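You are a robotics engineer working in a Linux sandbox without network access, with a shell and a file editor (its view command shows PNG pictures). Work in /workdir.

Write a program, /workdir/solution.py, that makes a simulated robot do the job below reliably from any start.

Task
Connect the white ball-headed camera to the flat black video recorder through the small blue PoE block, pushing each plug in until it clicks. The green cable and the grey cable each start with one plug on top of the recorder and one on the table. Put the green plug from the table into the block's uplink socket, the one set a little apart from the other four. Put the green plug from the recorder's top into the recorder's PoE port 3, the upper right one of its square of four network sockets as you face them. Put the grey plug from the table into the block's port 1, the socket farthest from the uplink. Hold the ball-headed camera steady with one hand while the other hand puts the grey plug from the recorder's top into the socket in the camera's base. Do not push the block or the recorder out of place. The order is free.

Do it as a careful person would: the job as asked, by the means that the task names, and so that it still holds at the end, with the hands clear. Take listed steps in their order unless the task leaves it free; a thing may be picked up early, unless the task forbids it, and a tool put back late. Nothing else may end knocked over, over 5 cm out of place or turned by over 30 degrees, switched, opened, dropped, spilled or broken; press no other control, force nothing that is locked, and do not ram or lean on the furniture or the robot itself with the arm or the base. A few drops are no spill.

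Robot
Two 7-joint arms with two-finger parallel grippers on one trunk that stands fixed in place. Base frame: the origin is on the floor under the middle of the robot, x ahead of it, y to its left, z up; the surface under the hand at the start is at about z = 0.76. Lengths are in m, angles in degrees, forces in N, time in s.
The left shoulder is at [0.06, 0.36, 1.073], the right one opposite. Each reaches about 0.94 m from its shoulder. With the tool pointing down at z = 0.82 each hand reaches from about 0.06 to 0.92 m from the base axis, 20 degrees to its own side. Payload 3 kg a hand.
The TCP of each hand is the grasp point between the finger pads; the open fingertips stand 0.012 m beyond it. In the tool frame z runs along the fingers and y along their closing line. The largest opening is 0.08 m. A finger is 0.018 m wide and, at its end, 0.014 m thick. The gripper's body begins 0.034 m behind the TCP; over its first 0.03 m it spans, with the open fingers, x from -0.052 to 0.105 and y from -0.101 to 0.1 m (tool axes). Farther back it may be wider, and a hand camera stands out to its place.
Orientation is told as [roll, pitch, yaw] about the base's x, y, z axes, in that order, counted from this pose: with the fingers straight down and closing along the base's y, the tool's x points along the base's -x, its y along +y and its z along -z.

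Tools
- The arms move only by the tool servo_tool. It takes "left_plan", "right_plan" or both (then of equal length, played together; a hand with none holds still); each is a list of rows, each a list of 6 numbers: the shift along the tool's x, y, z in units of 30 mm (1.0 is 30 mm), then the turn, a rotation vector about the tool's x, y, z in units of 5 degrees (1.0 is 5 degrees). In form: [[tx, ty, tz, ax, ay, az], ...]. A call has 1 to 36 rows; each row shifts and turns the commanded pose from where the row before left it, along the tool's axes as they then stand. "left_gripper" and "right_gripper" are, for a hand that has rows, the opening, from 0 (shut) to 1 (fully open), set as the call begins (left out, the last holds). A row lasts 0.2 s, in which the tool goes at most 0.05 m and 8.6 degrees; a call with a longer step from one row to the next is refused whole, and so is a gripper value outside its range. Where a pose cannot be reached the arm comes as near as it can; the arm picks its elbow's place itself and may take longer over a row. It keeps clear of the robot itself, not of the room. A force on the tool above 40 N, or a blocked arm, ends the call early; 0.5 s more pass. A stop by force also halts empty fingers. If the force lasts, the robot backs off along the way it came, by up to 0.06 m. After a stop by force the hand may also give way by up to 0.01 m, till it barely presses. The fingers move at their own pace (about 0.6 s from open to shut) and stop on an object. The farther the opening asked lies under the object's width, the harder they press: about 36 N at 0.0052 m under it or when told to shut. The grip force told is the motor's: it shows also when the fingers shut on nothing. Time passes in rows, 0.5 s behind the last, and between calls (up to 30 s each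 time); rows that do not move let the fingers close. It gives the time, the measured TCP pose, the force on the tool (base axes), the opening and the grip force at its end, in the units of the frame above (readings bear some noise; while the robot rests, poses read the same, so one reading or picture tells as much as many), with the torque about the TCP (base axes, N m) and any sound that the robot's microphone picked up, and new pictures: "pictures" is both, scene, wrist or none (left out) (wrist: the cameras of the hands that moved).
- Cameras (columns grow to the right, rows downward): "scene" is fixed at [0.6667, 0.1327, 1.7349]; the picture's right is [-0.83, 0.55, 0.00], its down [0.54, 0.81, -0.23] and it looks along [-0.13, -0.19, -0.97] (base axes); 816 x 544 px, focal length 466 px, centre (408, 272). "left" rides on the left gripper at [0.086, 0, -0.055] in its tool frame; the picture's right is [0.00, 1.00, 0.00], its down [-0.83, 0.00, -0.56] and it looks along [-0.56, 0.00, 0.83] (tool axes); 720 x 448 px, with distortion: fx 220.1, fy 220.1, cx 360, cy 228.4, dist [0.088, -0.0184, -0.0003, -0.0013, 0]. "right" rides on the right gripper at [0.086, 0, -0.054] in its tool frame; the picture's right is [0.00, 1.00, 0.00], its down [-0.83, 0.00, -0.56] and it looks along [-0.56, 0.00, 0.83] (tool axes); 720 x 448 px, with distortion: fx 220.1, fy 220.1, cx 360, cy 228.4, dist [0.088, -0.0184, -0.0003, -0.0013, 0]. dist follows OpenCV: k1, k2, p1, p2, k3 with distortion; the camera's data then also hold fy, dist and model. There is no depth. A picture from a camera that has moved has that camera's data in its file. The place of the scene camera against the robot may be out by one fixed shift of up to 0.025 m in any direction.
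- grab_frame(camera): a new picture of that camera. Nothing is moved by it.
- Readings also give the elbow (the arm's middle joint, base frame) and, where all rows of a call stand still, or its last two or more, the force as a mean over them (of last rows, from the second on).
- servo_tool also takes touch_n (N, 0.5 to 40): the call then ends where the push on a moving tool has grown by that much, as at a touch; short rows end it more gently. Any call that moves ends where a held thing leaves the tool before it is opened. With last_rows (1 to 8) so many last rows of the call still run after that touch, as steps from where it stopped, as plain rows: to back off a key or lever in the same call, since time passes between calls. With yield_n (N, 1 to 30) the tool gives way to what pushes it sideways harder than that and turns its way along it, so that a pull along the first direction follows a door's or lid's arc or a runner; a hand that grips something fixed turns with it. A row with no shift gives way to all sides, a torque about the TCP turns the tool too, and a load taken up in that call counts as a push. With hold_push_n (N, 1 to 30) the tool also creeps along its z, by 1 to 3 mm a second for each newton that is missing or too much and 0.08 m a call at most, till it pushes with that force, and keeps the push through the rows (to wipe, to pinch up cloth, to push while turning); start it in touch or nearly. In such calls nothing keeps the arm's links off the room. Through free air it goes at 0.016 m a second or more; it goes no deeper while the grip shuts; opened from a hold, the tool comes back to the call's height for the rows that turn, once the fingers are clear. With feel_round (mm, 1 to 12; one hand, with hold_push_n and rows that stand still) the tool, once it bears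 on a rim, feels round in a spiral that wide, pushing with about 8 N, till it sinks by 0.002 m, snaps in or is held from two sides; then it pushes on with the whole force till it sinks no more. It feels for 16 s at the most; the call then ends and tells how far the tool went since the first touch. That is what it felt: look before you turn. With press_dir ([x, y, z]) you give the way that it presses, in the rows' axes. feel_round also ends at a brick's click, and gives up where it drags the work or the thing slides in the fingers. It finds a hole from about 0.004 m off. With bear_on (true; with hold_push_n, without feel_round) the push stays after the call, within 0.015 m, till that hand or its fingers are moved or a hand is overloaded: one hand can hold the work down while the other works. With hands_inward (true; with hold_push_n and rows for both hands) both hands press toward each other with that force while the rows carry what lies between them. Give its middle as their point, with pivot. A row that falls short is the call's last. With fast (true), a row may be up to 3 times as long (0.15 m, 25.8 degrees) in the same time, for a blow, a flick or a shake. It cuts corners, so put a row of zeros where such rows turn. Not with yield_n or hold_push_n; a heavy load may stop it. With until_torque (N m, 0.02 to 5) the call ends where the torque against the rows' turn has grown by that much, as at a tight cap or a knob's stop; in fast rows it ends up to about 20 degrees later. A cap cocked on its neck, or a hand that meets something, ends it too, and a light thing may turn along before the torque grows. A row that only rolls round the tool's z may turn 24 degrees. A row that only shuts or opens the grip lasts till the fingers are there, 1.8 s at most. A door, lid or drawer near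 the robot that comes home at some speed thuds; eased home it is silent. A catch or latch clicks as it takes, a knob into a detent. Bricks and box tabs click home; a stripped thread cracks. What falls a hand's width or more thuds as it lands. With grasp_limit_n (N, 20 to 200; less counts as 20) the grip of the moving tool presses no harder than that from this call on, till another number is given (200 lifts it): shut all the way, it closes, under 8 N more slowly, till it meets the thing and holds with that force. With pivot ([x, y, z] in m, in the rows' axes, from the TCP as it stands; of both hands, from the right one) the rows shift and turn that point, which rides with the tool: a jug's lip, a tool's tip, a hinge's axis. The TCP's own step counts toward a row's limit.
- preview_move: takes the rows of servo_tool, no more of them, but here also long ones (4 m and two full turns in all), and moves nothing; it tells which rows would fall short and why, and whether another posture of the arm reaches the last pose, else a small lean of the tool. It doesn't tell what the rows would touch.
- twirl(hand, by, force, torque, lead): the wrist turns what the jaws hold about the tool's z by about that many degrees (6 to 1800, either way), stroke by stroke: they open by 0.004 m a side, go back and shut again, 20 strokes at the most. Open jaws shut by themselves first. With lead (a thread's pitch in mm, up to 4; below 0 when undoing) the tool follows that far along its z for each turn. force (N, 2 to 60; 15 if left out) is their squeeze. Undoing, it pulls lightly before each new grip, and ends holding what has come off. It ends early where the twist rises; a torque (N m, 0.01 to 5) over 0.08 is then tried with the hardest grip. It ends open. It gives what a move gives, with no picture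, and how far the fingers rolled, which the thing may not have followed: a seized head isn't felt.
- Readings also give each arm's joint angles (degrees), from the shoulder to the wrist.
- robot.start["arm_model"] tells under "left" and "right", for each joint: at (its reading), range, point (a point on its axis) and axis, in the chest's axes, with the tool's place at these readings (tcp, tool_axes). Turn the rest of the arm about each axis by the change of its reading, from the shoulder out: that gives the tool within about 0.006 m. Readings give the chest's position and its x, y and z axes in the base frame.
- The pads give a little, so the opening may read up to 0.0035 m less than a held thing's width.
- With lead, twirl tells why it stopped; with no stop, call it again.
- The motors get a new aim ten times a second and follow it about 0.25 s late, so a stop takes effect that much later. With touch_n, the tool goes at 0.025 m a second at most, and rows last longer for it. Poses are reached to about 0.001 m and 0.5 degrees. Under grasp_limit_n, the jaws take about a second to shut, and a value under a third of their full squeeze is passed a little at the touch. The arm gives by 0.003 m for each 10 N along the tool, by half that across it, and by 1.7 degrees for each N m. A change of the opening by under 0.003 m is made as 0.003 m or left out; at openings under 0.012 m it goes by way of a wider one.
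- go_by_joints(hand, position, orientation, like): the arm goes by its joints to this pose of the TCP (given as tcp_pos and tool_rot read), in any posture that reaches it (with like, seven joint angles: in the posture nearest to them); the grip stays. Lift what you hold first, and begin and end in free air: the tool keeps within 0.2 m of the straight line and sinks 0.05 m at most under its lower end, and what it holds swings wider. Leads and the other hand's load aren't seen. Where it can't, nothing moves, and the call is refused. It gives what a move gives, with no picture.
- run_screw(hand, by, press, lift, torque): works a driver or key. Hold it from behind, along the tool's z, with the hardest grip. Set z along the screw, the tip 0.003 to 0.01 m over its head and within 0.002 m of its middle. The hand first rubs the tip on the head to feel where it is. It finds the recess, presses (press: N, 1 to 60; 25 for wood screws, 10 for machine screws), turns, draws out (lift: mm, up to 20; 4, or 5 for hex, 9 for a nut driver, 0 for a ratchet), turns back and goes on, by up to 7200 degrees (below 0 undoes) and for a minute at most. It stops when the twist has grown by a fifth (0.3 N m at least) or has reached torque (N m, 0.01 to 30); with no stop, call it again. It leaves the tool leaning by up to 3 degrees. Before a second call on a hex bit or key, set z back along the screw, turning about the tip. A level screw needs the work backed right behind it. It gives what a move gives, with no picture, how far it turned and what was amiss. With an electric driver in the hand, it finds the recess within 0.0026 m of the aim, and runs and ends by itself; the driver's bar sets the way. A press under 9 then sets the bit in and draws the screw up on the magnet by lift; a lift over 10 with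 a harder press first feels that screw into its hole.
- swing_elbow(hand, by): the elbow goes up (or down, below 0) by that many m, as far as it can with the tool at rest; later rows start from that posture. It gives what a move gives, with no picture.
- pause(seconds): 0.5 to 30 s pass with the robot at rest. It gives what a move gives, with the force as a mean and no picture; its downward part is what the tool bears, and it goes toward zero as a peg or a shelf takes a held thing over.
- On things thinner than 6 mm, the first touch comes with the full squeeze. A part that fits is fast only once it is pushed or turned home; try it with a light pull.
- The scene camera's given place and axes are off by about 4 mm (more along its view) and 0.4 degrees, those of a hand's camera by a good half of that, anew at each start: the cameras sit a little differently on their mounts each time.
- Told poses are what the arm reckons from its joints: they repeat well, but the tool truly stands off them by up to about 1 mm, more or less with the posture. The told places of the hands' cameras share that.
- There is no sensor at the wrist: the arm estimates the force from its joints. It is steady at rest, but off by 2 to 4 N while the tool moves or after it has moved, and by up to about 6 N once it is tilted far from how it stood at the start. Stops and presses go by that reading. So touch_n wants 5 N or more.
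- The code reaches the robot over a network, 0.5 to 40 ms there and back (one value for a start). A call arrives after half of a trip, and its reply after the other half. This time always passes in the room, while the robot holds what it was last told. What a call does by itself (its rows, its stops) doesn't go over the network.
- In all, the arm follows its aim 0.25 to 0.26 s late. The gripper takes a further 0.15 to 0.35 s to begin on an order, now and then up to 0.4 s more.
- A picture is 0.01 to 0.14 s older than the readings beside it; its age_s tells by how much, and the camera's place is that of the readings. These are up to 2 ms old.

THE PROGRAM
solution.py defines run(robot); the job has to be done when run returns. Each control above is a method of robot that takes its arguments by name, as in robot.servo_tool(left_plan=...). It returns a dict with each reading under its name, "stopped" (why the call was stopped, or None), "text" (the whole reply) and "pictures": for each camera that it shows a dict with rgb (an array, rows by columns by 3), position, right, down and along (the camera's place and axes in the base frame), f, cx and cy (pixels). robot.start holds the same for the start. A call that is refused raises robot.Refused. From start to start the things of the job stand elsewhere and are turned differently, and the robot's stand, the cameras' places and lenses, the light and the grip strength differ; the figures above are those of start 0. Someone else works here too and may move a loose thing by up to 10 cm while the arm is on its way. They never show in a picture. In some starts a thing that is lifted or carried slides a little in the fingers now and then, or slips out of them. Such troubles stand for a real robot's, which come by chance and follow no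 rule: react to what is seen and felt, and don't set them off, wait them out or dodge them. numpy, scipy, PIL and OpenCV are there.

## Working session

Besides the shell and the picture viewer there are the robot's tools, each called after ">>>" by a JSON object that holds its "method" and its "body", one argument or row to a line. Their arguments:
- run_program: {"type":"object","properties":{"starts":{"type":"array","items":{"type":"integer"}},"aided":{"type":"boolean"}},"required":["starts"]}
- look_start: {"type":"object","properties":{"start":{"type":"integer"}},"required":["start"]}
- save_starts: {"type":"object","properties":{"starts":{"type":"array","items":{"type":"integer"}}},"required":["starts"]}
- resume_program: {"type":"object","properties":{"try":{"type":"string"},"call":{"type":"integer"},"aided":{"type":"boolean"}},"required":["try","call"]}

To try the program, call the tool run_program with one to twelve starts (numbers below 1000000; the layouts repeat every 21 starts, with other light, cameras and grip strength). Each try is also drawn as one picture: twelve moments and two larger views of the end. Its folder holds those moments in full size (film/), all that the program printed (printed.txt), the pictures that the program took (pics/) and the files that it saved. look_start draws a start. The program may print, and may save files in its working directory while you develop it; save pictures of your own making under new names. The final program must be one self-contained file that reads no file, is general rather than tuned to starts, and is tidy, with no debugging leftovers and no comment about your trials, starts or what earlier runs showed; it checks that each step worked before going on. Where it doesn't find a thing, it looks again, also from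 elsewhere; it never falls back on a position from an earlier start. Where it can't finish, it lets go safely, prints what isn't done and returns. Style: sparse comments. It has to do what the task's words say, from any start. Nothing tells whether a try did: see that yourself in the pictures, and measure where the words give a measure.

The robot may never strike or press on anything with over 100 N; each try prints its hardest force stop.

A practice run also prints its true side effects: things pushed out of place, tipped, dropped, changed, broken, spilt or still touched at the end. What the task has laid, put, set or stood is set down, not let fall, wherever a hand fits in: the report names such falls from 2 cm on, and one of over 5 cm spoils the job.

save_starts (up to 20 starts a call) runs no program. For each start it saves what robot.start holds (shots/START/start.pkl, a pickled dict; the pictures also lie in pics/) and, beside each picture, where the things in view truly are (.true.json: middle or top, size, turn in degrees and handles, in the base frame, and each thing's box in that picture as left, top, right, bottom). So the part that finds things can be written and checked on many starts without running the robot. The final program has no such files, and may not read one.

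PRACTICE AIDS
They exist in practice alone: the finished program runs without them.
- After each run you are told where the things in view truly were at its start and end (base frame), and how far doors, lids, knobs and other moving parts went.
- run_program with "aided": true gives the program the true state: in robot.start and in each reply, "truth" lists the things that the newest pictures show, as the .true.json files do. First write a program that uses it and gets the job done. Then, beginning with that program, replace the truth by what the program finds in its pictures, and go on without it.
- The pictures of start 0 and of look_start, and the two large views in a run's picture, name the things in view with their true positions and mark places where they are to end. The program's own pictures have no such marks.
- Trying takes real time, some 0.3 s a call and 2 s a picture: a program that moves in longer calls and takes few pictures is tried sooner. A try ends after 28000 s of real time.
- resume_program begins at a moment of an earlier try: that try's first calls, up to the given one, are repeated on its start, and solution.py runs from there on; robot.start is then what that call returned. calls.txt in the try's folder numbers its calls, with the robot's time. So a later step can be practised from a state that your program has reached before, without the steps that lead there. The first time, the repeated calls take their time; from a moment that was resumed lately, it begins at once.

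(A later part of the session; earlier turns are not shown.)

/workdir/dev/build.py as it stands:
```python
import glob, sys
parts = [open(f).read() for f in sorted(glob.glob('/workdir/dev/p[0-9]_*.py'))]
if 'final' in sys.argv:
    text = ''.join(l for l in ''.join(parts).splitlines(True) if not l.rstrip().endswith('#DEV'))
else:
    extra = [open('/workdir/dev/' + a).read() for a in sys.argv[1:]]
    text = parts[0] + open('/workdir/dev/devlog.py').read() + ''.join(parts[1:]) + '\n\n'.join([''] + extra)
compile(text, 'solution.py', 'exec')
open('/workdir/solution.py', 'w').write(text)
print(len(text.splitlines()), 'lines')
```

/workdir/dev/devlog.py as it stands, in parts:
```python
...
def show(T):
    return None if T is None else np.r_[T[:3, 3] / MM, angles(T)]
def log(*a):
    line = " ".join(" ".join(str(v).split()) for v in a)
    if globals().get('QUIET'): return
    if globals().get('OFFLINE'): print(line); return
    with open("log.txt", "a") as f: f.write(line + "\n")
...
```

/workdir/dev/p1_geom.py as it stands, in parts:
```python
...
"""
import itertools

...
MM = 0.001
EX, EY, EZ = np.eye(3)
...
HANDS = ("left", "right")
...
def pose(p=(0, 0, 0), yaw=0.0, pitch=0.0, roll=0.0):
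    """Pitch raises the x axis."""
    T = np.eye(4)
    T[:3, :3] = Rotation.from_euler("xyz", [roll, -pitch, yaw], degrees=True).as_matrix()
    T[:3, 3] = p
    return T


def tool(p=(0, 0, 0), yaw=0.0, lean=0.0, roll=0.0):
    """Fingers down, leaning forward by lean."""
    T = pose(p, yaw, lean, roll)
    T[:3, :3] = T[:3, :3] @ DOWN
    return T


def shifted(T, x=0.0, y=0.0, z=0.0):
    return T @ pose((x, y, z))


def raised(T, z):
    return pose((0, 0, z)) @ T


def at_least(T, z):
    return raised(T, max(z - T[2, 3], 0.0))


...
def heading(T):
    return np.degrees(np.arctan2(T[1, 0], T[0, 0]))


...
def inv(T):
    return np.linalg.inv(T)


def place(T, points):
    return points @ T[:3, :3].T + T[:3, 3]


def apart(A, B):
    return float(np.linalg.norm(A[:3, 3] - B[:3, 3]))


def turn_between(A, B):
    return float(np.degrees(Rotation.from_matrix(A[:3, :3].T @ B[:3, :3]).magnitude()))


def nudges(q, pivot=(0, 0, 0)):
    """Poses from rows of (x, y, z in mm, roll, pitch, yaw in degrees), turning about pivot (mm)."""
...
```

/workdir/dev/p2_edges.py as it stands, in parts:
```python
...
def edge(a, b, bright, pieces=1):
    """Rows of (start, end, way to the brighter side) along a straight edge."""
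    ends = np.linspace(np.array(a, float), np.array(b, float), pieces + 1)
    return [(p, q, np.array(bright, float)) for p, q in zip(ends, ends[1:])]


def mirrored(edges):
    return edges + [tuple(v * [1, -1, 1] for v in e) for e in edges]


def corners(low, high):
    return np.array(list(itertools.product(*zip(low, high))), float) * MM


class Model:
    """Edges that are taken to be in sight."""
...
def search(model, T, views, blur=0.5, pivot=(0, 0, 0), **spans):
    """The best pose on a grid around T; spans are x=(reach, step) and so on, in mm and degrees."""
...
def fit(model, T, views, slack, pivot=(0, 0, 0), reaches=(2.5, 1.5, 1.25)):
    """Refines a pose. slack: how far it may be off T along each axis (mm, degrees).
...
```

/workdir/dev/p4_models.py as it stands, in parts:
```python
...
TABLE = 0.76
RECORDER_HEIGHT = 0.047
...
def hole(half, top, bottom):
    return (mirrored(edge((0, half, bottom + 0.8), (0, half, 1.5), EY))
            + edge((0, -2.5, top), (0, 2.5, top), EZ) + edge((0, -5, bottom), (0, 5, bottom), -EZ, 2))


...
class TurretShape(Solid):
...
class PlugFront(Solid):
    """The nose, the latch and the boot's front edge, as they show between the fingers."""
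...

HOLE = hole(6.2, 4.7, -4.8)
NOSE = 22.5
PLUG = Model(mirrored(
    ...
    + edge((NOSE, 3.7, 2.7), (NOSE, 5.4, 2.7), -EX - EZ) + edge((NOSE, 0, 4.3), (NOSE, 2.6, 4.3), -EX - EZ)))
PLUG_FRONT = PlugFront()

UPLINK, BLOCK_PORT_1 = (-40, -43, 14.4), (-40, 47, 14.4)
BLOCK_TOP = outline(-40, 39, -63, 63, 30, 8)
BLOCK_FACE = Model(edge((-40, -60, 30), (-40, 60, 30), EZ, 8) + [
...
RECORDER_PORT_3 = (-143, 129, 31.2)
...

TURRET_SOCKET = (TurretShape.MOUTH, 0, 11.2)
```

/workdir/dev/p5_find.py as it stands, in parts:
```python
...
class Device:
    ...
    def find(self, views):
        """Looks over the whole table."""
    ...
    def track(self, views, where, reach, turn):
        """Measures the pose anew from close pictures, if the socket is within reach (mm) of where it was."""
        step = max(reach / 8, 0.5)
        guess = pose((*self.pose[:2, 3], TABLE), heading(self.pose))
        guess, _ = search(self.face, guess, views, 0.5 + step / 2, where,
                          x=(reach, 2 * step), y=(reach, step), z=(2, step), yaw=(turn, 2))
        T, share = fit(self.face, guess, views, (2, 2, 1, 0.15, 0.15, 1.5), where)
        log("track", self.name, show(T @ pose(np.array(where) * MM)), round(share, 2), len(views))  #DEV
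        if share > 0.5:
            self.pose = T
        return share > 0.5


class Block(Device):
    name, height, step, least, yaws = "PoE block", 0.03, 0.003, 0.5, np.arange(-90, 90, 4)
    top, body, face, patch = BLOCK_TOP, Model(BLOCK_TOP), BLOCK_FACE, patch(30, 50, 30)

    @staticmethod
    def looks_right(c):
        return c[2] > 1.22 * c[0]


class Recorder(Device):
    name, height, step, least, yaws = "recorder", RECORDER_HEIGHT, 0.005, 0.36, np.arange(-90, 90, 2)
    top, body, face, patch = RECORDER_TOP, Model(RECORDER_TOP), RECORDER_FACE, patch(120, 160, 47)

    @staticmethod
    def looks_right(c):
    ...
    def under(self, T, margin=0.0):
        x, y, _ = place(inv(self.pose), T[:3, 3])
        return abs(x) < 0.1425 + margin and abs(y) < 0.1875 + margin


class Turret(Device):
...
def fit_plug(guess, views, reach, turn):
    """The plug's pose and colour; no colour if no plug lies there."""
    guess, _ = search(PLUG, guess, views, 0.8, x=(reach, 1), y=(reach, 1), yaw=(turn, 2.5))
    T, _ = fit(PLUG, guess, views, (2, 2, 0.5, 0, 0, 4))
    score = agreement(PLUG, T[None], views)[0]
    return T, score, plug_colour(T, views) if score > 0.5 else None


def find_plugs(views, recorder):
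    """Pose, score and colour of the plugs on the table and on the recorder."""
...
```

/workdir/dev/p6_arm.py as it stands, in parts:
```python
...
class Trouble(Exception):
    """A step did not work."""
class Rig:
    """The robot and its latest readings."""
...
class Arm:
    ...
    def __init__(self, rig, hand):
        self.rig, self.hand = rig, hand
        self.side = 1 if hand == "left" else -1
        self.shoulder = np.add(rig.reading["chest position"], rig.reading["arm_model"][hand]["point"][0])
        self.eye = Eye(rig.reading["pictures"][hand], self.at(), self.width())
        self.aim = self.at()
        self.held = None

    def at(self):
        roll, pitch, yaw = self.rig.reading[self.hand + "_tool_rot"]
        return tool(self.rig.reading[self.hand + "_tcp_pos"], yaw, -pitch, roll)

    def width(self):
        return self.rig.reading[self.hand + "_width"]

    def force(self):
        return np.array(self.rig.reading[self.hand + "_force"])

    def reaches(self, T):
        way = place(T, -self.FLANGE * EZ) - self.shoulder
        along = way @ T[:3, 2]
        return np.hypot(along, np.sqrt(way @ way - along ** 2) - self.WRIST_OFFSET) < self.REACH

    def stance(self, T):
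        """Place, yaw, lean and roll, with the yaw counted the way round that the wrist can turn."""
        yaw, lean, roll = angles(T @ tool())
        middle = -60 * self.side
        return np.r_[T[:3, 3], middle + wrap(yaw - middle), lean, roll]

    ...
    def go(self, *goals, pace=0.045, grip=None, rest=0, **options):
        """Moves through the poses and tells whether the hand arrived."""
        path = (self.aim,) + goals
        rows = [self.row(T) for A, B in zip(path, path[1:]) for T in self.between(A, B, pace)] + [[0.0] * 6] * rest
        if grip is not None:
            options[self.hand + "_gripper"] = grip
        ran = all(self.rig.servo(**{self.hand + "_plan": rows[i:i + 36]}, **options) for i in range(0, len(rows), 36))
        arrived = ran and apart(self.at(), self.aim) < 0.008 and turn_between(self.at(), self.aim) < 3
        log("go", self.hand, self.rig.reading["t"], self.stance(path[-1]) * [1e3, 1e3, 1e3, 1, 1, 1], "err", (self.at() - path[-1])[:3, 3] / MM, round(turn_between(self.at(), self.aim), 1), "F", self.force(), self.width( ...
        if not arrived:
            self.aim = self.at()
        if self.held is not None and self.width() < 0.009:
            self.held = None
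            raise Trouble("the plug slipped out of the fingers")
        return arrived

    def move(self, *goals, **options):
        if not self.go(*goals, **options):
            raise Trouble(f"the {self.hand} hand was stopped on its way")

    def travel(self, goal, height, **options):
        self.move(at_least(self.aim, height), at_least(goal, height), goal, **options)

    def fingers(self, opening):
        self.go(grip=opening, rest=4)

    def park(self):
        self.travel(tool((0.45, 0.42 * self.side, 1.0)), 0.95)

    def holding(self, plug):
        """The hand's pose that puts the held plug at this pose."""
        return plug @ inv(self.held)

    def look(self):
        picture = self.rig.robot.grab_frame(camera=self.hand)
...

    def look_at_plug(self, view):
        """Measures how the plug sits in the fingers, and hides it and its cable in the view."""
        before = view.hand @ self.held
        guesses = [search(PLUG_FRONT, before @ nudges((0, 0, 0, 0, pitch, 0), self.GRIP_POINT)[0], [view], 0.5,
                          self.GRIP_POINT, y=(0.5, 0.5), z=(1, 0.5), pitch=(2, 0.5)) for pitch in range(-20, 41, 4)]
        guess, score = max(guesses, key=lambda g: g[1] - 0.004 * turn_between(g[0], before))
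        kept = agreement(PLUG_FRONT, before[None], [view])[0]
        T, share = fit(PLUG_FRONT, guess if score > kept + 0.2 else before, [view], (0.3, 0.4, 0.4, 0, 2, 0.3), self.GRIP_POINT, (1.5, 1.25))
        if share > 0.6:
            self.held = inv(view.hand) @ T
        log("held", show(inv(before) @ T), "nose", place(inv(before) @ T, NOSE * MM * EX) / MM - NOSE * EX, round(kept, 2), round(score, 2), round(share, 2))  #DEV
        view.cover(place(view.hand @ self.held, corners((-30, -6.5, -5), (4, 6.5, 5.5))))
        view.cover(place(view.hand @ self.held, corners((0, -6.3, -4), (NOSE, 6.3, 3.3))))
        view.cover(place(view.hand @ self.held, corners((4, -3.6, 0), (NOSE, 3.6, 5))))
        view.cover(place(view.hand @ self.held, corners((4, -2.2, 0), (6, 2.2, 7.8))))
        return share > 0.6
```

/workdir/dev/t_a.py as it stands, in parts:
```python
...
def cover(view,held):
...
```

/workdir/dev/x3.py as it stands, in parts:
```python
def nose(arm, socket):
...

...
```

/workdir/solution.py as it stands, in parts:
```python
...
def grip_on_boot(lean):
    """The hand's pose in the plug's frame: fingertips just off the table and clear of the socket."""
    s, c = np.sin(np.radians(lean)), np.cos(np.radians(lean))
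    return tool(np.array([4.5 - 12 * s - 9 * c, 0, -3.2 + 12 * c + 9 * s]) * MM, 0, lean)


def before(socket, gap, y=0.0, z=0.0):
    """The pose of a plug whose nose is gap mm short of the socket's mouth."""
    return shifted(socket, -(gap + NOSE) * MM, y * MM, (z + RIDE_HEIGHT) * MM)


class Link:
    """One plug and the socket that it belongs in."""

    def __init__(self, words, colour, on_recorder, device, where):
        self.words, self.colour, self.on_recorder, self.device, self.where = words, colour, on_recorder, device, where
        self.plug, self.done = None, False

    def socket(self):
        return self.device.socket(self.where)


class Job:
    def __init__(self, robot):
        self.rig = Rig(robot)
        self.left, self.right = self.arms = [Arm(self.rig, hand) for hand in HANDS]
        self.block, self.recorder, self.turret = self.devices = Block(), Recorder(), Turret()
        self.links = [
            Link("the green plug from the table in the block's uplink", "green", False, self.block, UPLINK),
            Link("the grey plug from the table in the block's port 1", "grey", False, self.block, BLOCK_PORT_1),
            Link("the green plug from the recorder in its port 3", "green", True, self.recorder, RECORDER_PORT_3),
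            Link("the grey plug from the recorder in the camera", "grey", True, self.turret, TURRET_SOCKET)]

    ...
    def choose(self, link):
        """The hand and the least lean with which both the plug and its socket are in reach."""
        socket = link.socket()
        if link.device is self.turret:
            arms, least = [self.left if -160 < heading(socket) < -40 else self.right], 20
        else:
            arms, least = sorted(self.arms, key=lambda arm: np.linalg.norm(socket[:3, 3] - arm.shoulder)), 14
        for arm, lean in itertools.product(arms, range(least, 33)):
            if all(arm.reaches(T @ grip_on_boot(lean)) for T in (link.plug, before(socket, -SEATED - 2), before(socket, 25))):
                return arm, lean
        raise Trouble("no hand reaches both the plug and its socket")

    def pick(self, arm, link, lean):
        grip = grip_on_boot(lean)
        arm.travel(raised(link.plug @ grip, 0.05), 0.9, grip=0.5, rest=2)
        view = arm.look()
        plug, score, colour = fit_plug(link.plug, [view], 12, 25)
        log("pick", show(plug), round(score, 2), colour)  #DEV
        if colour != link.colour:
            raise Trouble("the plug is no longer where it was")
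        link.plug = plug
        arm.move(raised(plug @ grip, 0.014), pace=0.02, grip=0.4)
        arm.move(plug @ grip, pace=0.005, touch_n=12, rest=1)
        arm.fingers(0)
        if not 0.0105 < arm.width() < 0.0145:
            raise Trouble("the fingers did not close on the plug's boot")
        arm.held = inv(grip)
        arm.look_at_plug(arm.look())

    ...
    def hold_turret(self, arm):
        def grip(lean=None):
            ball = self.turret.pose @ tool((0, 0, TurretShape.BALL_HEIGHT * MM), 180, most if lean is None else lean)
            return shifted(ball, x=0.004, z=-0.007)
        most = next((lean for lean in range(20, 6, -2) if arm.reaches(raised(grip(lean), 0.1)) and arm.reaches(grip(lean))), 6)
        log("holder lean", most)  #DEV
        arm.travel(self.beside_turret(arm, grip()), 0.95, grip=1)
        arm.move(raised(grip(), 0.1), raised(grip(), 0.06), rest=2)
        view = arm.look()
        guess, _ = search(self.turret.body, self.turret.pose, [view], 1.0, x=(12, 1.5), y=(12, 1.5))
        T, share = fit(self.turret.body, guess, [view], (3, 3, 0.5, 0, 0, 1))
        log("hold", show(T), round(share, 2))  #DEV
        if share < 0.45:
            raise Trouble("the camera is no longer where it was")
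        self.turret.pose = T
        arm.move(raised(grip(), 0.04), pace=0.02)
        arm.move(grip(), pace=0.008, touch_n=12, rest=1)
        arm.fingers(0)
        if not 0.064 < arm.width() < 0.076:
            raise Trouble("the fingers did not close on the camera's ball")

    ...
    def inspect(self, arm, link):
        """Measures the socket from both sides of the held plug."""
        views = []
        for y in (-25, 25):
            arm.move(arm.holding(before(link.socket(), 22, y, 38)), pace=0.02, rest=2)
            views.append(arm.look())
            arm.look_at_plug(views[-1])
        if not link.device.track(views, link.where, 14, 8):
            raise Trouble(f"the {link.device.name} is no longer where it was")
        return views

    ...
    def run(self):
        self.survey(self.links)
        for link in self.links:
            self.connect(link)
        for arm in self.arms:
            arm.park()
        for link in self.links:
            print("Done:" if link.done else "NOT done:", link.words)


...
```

```bash
cd /workdir; python3 - <<'EOF'
s=open('dev/p4_models.py').read()
s=s.replace("HOLE = hole(6.2, 4.7, -4.8)\n","""HOLE = hole(6.2, 5.55, -4.8)
MOUTH = Model(mirrored(edge((0, 6.2, -1), (0, 6.2, 2), EY) + edge((0, 0, 5.55), (0, 2.5, 5.55), EZ)
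                       + edge((0, 3.9, 2.8), (0, 5.7, 2.8), EZ) + edge((0, 3.3, 3.2), (0, 3.3, 5.1), EY)))
""").replace("TURRET_SOCKET = (TurretShape.MOUTH, 0, 11.2)","TURRET_SOCKET = (TurretShape.MOUTH, 0, 10.5)")
open('dev/p4_models.py','w').write(s)

s=open('dev/p3_hand.py').read()
s=s.replace("h - 0.8","h - 0.4")
open('dev/p3_hand.py','w').write(s)

s=open('dev/p5_find.py').read()
s=s.replace('''        return share > 0.5


class Block(Device):
''','''        return share > 0.5

    def centre(self, view, where):
        """Corrects the socket's place across the line of sight from the picture that also shows the plug."""
        T, share = fit(MOUTH, self.socket(where), [view], (0, 0.6, 0.6, 0, 0, 0), reaches=(1.75, 1.25))
        log("centre", show(inv(self.socket(where)) @ T)[1:3], round(share, 2))  #DEV
        if share > 0.5:
            self.pose = T @ pose(-np.array(where) * MM)

    def pushed(self, arm, where):
        """Follows the thing as a plug shoves it; a heavy or held one stays put."""


class Block(Device):
''').replace('''        return c[2] > 1.22 * c[0]
''','''        return c[2] > 1.22 * c[0]

    def pushed(self, arm, where):
        view = arm.look()
        arm.hide_plug(view)
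        guess, _ = search(self.face, self.pose, [view], 0.5, where, x=(8, 1), y=(2, 0.5), yaw=(4, 1))
        self.pose, _ = fit(self.face, guess, [view], (2, 1, 0.15, 0, 0, 1.5), where)
''')
open('dev/p5_find.py','w').write(s)

s=open('dev/p6_arm.py').read()
old=s[s.index("    def look_at_plug"):]
new='''    def look_at_plug(self, view):
        """Measures how the plug sits in the fingers; tells whether it was made out."""
        before, pivot = view.hand @ self.held, self.GRIP_POINT
        guesses = [search(PLUG_FRONT, before @ nudges((0, 0, 0, 0, pitch, 0), pivot)[0], [view], 0.6, pivot,
                          y=(0.5, 0.5), z=(4, 0.5), pitch=(3, 1)) for pitch in range(-30, 31, 6)]
        guess, score = max(guesses, key=lambda g: g[1] - 0.003 * turn_between(g[0], before) - 12 * apart(g[0], before))
        T, share = fit(PLUG_FRONT, guess, [view], (0, 0.4, 0.5, 0, 2, 0.3), pivot, (1.5, 1.25))
        log("held", show(inv(before) @ T), "nose", place(inv(before) @ T, NOSE * MM * EX) / MM - NOSE * EX, round(score, 2), round(share, 2))  #DEV
        if share > 0.7:
            self.held = inv(view.hand) @ T
        self.hide_plug(view)
        return share > 0.7

    def hide_plug(self, view):
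        for low, high in PLUG_BOXES:
            view.cover(place(view.hand @ self.held, corners(low, high)))


'''
s=s.replace(old,new).replace("        self.held = None\n\n    def at","        self.held, self.steadies = None, False\n\n    def at")
s=s.replace('self.force(), self.width(),','self.force(), self.width(), self.rig.reading[self.hand + "_grasp_force"],')
open('dev/p6_arm.py','w').write(s)
s=open('dev/p4_models.py').read()
s=s.replace("PLUG_FRONT = PlugFront()\n","""PLUG_FRONT = PlugFront()
PLUG_BOXES = (((-30, -6.5, -5), (4, 6.5, 5.5)), ((0, -6.3, -4), (NOSE, 6.3, 3.3)),
              ((4, -3.6, 0), (NOSE, 3.6, 5)), ((4, -2.2, 0), (6, 2.2, 7.8)))
""")
open('dev/p4_models.py','w').write(s)
EOF
cat > dev/p7_task.py <<'EOF'
# ---------------------------------------------------------------- the job

SEATED = 13.0
RIDE_HEIGHT = -1.2
TRIES = 5
SURVEYS = ((0.62, 0.21, 1.0), (0.70, 0.12, 0.98), (0.55, 0.32, 1.0), (0.72, 0.33, 0.95))
OFFSETS = ((0, 0), (0, 0.4), (0.6, 0.2), (-0.6, 0.2), (0, -0.6))


def grip_on_boot(lean):
    """The hand's pose in the plug's frame: fingertips just off the table and clear of the socket."""
    s, c = np.sin(np.radians(lean)), np.cos(np.radians(lean))
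    return tool(np.array([4.5 - 12 * s - 9 * c, 0, -3.5 + 12 * c + 9 * s]) * MM, 0, lean)


def before(socket, gap, y=0.0, z=0.0):
    """The pose of a plug whose nose is gap mm short of the socket's mouth."""
    return shifted(socket, -(gap + NOSE) * MM, y * MM, (z + RIDE_HEIGHT) * MM)


def depth_in(socket, plug):
    return place(inv(socket) @ plug, NOSE * MM * EX)[0] / MM


class Link:
    """One plug and the socket that it belongs in."""

    def __init__(self, words, colour, on_recorder, device, where):
        self.words, self.colour, self.on_recorder, self.device, self.where = words, colour, on_recorder, device, where
        self.plug, self.done, self.tries = None, False, 0

    def socket(self):
        return self.device.socket(self.where)


class Job:
    def __init__(self, robot):
        self.rig = Rig(robot)
        self.left, self.right = self.arms = [Arm(self.rig, hand) for hand in HANDS]
        self.block, self.recorder, self.turret = self.devices = Block(), Recorder(), Turret()
        self.links = [
            Link("the green plug from the table in the block's uplink", "green", False, self.block, UPLINK),
            Link("the grey plug from the table in the block's port 1", "grey", False, self.block, BLOCK_PORT_1),
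            Link("the green plug from the recorder in its port 3", "green", True, self.recorder, RECORDER_PORT_3),
            Link("the grey plug from the recorder in the camera", "grey", True, self.turret, TURRET_SOCKET)]

    def other(self, arm):
        return self.left if arm is self.right else self.right

    def survey(self, links):
        """Looks from above, from further places if need be; gives the links whose plug and socket were found."""
        ready = set()
        for x, y, z in SURVEYS:
            for arm in self.arms:
                arm.travel(tool((x, y * arm.side, z), 0, -8), 0.95, grip=1, rest=2)
            views = [arm.look() for arm in self.arms]
            found = {device: device.find(views) for device in self.devices}
            if self.recorder.pose is not None and self.turret.pose is not None:
                plugs = find_plugs(views, self.recorder)
                ready |= {link for link in links if link not in ready and self.match(link, plugs) and found[link.device]}
            if len(ready) == len(links):
                break
        return [link for link in links if link in ready]

    def match(self, link, plugs):
        plugs = [(score, T) for T, score, colour in plugs if colour == link.colour]
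        if link.plug is None:
            plugs = [(score, T) for score, T in plugs if self.recorder.under(T) == link.on_recorder]
        else:
            plugs = [(score, T) for score, T in plugs if apart(T, link.plug) < 0.2]
        if plugs:
            link.plug = max(plugs, key=lambda plug: plug[0])[1]
        return bool(plugs)

    def choose(self, link):
        """The hand and the least lean with which both the plug and its socket are in reach."""
        socket = link.socket()
        if link.device is self.turret:
            arms, least = [self.left if -160 < heading(socket) < -40 else self.right], 20
        else:
            arms, least = sorted(self.arms, key=lambda arm: np.linalg.norm(socket[:3, 3] - arm.shoulder)), 14
        for arm, lean in itertools.product(arms, range(least, 33)):
            if all(arm.reaches(T @ grip_on_boot(lean)) for T in (link.plug, before(socket, -SEATED - 2), before(socket, 25))):
                return arm, lean
        raise Trouble("no hand reaches both the plug and its socket")

    def pick(self, arm, link, lean):
        grip = grip_on_boot(lean)
        above = [link.plug @ tool((x, 0, 0.06)) for x in (0.05, 0.03, 0.01)]
        arm.travel(next(filter(arm.reaches, above), raised(link.plug @ grip, 0.05)), 0.9, grip=0.6, rest=2)
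        plug, score, colour = fit_plug(link.plug, [arm.look()], 12, 25)
        log("pick", show(plug), round(score, 2), colour)  #DEV
        if colour != link.colour:
            raise Trouble("the plug is no longer where it was")
        link.plug = plug
        arm.move(raised(plug @ grip, 0.045), raised(plug @ grip, 0.014), pace=0.025, grip=0.4, rest=2)
        again, score, colour = fit_plug(plug, [arm.look()], 4, 5)  #DEV
        log("again", show(inv(plug) @ again), round(score, 2), colour)  #DEV
        arm.move(plug @ grip, pace=0.005, touch_n=12, rest=1)
        arm.fingers(0)
        if not 0.0105 < arm.width() < 0.0145:
            raise Trouble("the fingers did not close on the plug's boot")
        arm.held = inv(arm.at()) @ plug @ pose((0, place(inv(plug), arm.at()[:3, 3])[1], 0))
        arm.look_at_plug(arm.look())

    def carry(self, arm, goal, **options):
        """Takes the held plug to this pose, as low as the things on the way allow."""
        start = arm.aim @ arm.held
        height = max(goal[2, 3], start[2, 3])
        for t in np.linspace(0, 1, 12):
            here = pose(start[:3, 3] * (1 - t) + goal[:3, 3] * t)
            if self.recorder.under(here, 0.02):
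                height = max(height, TABLE + RECORDER_HEIGHT + 0.025)
            if apart(here, raised(self.turret.pose, 0.03)) < 0.15 and 0.1 < t < 0.7:
                height = max(height, TABLE + 0.085)
        arm.move(*map(arm.holding, (at_least(start, height), at_least(goal, height), goal)), pace=0.025, **options)

    def hold_turret(self, arm):
        def grip(lean):
            return shifted(self.turret.pose @ tool((0, 0, TurretShape.BALL_HEIGHT * MM), 180, lean), x=0.004, z=-0.007)
        lean = next((lean for lean in range(20, 6, -2) if arm.reaches(raised(grip(lean), 0.1)) and arm.reaches(grip(lean))), 6)
        arm.travel(self.beside_turret(arm, grip(lean)), 0.95, grip=1)
        arm.steadies = True
        arm.move(raised(grip(lean), 0.1), raised(grip(lean), 0.06), rest=2)
        view = arm.look()
        guess, _ = search(self.turret.body, self.turret.pose, [view], 1.0, x=(12, 1.5), y=(12, 1.5))
        T, share = fit(self.turret.body, guess, [view], (3, 3, 0.5, 0, 0, 1))
        log("hold", show(T), round(share, 2), lean)  #DEV
        if share < 0.45:
            raise Trouble("the camera is no longer where it was")
        self.turret.pose = T
        arm.move(raised(grip(lean), 0.04), pace=0.02)
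        arm.move(grip(lean), pace=0.008, touch_n=12, rest=1)
        arm.fingers(0)
        if not 0.064 < arm.width() < 0.076:
            raise Trouble("the fingers did not close on the camera's ball")

    def beside_turret(self, arm, T):
        return pose(0.22 * arm.side * EY + 0.03 * self.turret.pose[:3, 0]) @ at_least(T, 0.93)

    def line_up(self, arm, link):
        """Measures the socket from both sides of the held plug, then past the plug's nose."""
        def look_from(gap, y, z):
            arm.move(arm.holding(before(link.socket(), gap, y, z)), pace=0.015, rest=2)
            view = arm.look()
            return view, arm.look_at_plug(view)
        views = [look_from(22, y, 38)[0] for y in (-25, 25)]
        if not link.device.track(views, link.where, 14, 8):
            raise Trouble(f"the {link.device.name} is no longer where it was")
        self.check_grip(arm, link)
        view, seen = look_from(12, 0, 1)
        if not seen:
            raise Trouble("the plug is not to be made out in the fingers")
        link.device.track(views + [view], link.where, 2, 0)
        link.device.centre(view, link.where)
        self.check_grip(arm, link)

    def check_grip(self, arm, link):
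        hand = arm.holding(before(link.socket(), -SEATED))
        tips = place(inv(arm.held), corners((-9, 0, 12), (9, 0, 12))) / MM
        log("grip", arm.stance(hand)[4], tips[:, 0].max(), tips[:, 2].min())  #DEV
        if not (2 < arm.stance(hand)[4] < 34 and tips[:, 0].max() < NOSE - SEATED - 1.5 and -7.5 < tips[:, 2].min() < 1):
            raise Trouble("the plug has slid in the fingers")

    def push_home(self, arm, link, y, z):
        """Slants the nose down into the mouth and pushes it along the socket's floor; tells whether it clicked."""
        socket, clicks, shoved = link.socket(), self.rig.clicks, 0.0
        arm.move(arm.holding(before(socket, 3, y, z + 1.7)), pace=0.008, rest=1)
        for depth, least, give in ((4, 1, 2), (8, 4.5, 2.5), (14, 7, 4), (15, 8, 4), (16, 8, 4), (17, 8, 4)):
            arm.go(arm.holding(before(socket, -depth - shoved, y, z)), pace=0.003, rest=2)
            link.device.pushed(arm, link.where)
            lag = depth + shoved - depth_in(socket, arm.at() @ arm.held)
            reached = depth_in(link.socket(), arm.at() @ arm.held)
            shoved = max(depth_in(socket, arm.at() @ arm.held) - reached, 0)
            log("PUSH", depth, "nose", place(inv(socket) @ arm.at() @ arm.held, NOSE * MM * EX) / MM, "reached", round(reached, 1), "lag", round(lag, 1), "shoved", round(shoved, 1), "F", socket[:3, :3].T @ arm.force(), self.rig.clicks - clicks)  #DEV
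            if self.rig.clicks > clicks or reached < least or lag > give or shoved > 10:
                break
        if self.rig.clicks == clicks:
            arm.go(shifted(arm.at() @ arm.held, -0.002) @ inv(arm.held), pace=0.003, rest=2)
        if self.rig.clicks == clicks:
            arm.move(arm.holding(before(socket, 12, y, z)), pace=0.005, touch_n=12)
        return self.rig.clicks > clicks

    def connect(self, link):
        arm, lean = self.choose(link)
        log("connect", link.words, arm.hand, lean)  #DEV
        self.other(arm).park()
        self.pick(arm, link, lean)
        self.carry(arm, before(link.socket(), 30, 0, 38))
        if link.device is self.turret:
            self.hold_turret(self.other(arm))
        home = None
        for y, z in OFFSETS:
            self.line_up(arm, link)
            home = link.socket() if home is None else home
            if self.push_home(arm, link, y, z):
                break
        else:
            raise Trouble("the plug did not go in")
        link.done = True
        if apart(home, link.socket()) > 0.005:
            arm.go(arm.holding(before(home, -SEATED)), pace=0.003, touch_n=12)
        link.plug = arm.at() @ arm.held

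    def let_go(self, link):
        """Frees both hands; a plug that is not in its socket is laid back where it was taken."""
        for arm in self.arms:
            if arm.steadies:
                arm.fingers(1)
                arm.go(shifted(arm.aim, z=-0.06), pace=0.02)
                arm.go(at_least(arm.aim, 0.93), self.beside_turret(arm, arm.aim))
                arm.steadies = False
        for arm in self.arms:
            if arm.held is not None and not link.done:
                self.lay_back(arm, link)
            arm.held = None
            if arm.aim[2, 3] < 0.9:
                arm.fingers(0.3)
                arm.go(raised(arm.aim, 0.05), pace=0.02)

    def lay_back(self, arm, link):
        arm.held = inv(grip_on_boot(np.clip(arm.stance(arm.aim)[4], 10, 28)))
        with contextlib.suppress(Trouble):
            self.carry(arm, raised(link.plug, 0.025))
            arm.go(arm.holding(raised(link.plug, 0.002)), pace=0.004, touch_n=6)

    def run(self):
        while True:
            links = sorted((l for l in self.links if not l.done and l.tries < TRIES), key=lambda l: l.tries)
            if not links:
                break
            ready = self.survey(links)
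            for link in links:
                link.tries += link not in ready
            for link in ready:
                try:
                    link.tries += 1
                    self.connect(link)
                except Trouble as trouble:
                    print(f"Trouble with {link.words}: {trouble}.")
                    log("TROUBLE", trouble)  #DEV
                self.let_go(link)
                if not link.done:
                    break
        for arm in self.arms:
            arm.park()
        for link in self.links:
            print("Done:" if link.done else "NOT done:", link.words)


def run(robot):
    Job(robot).run()
EOF
sed -i 's/^import itertools$/import contextlib\nimport itertools/' dev/p1_geom.py
python3 dev/build.py
```

```text
1001 lines
```

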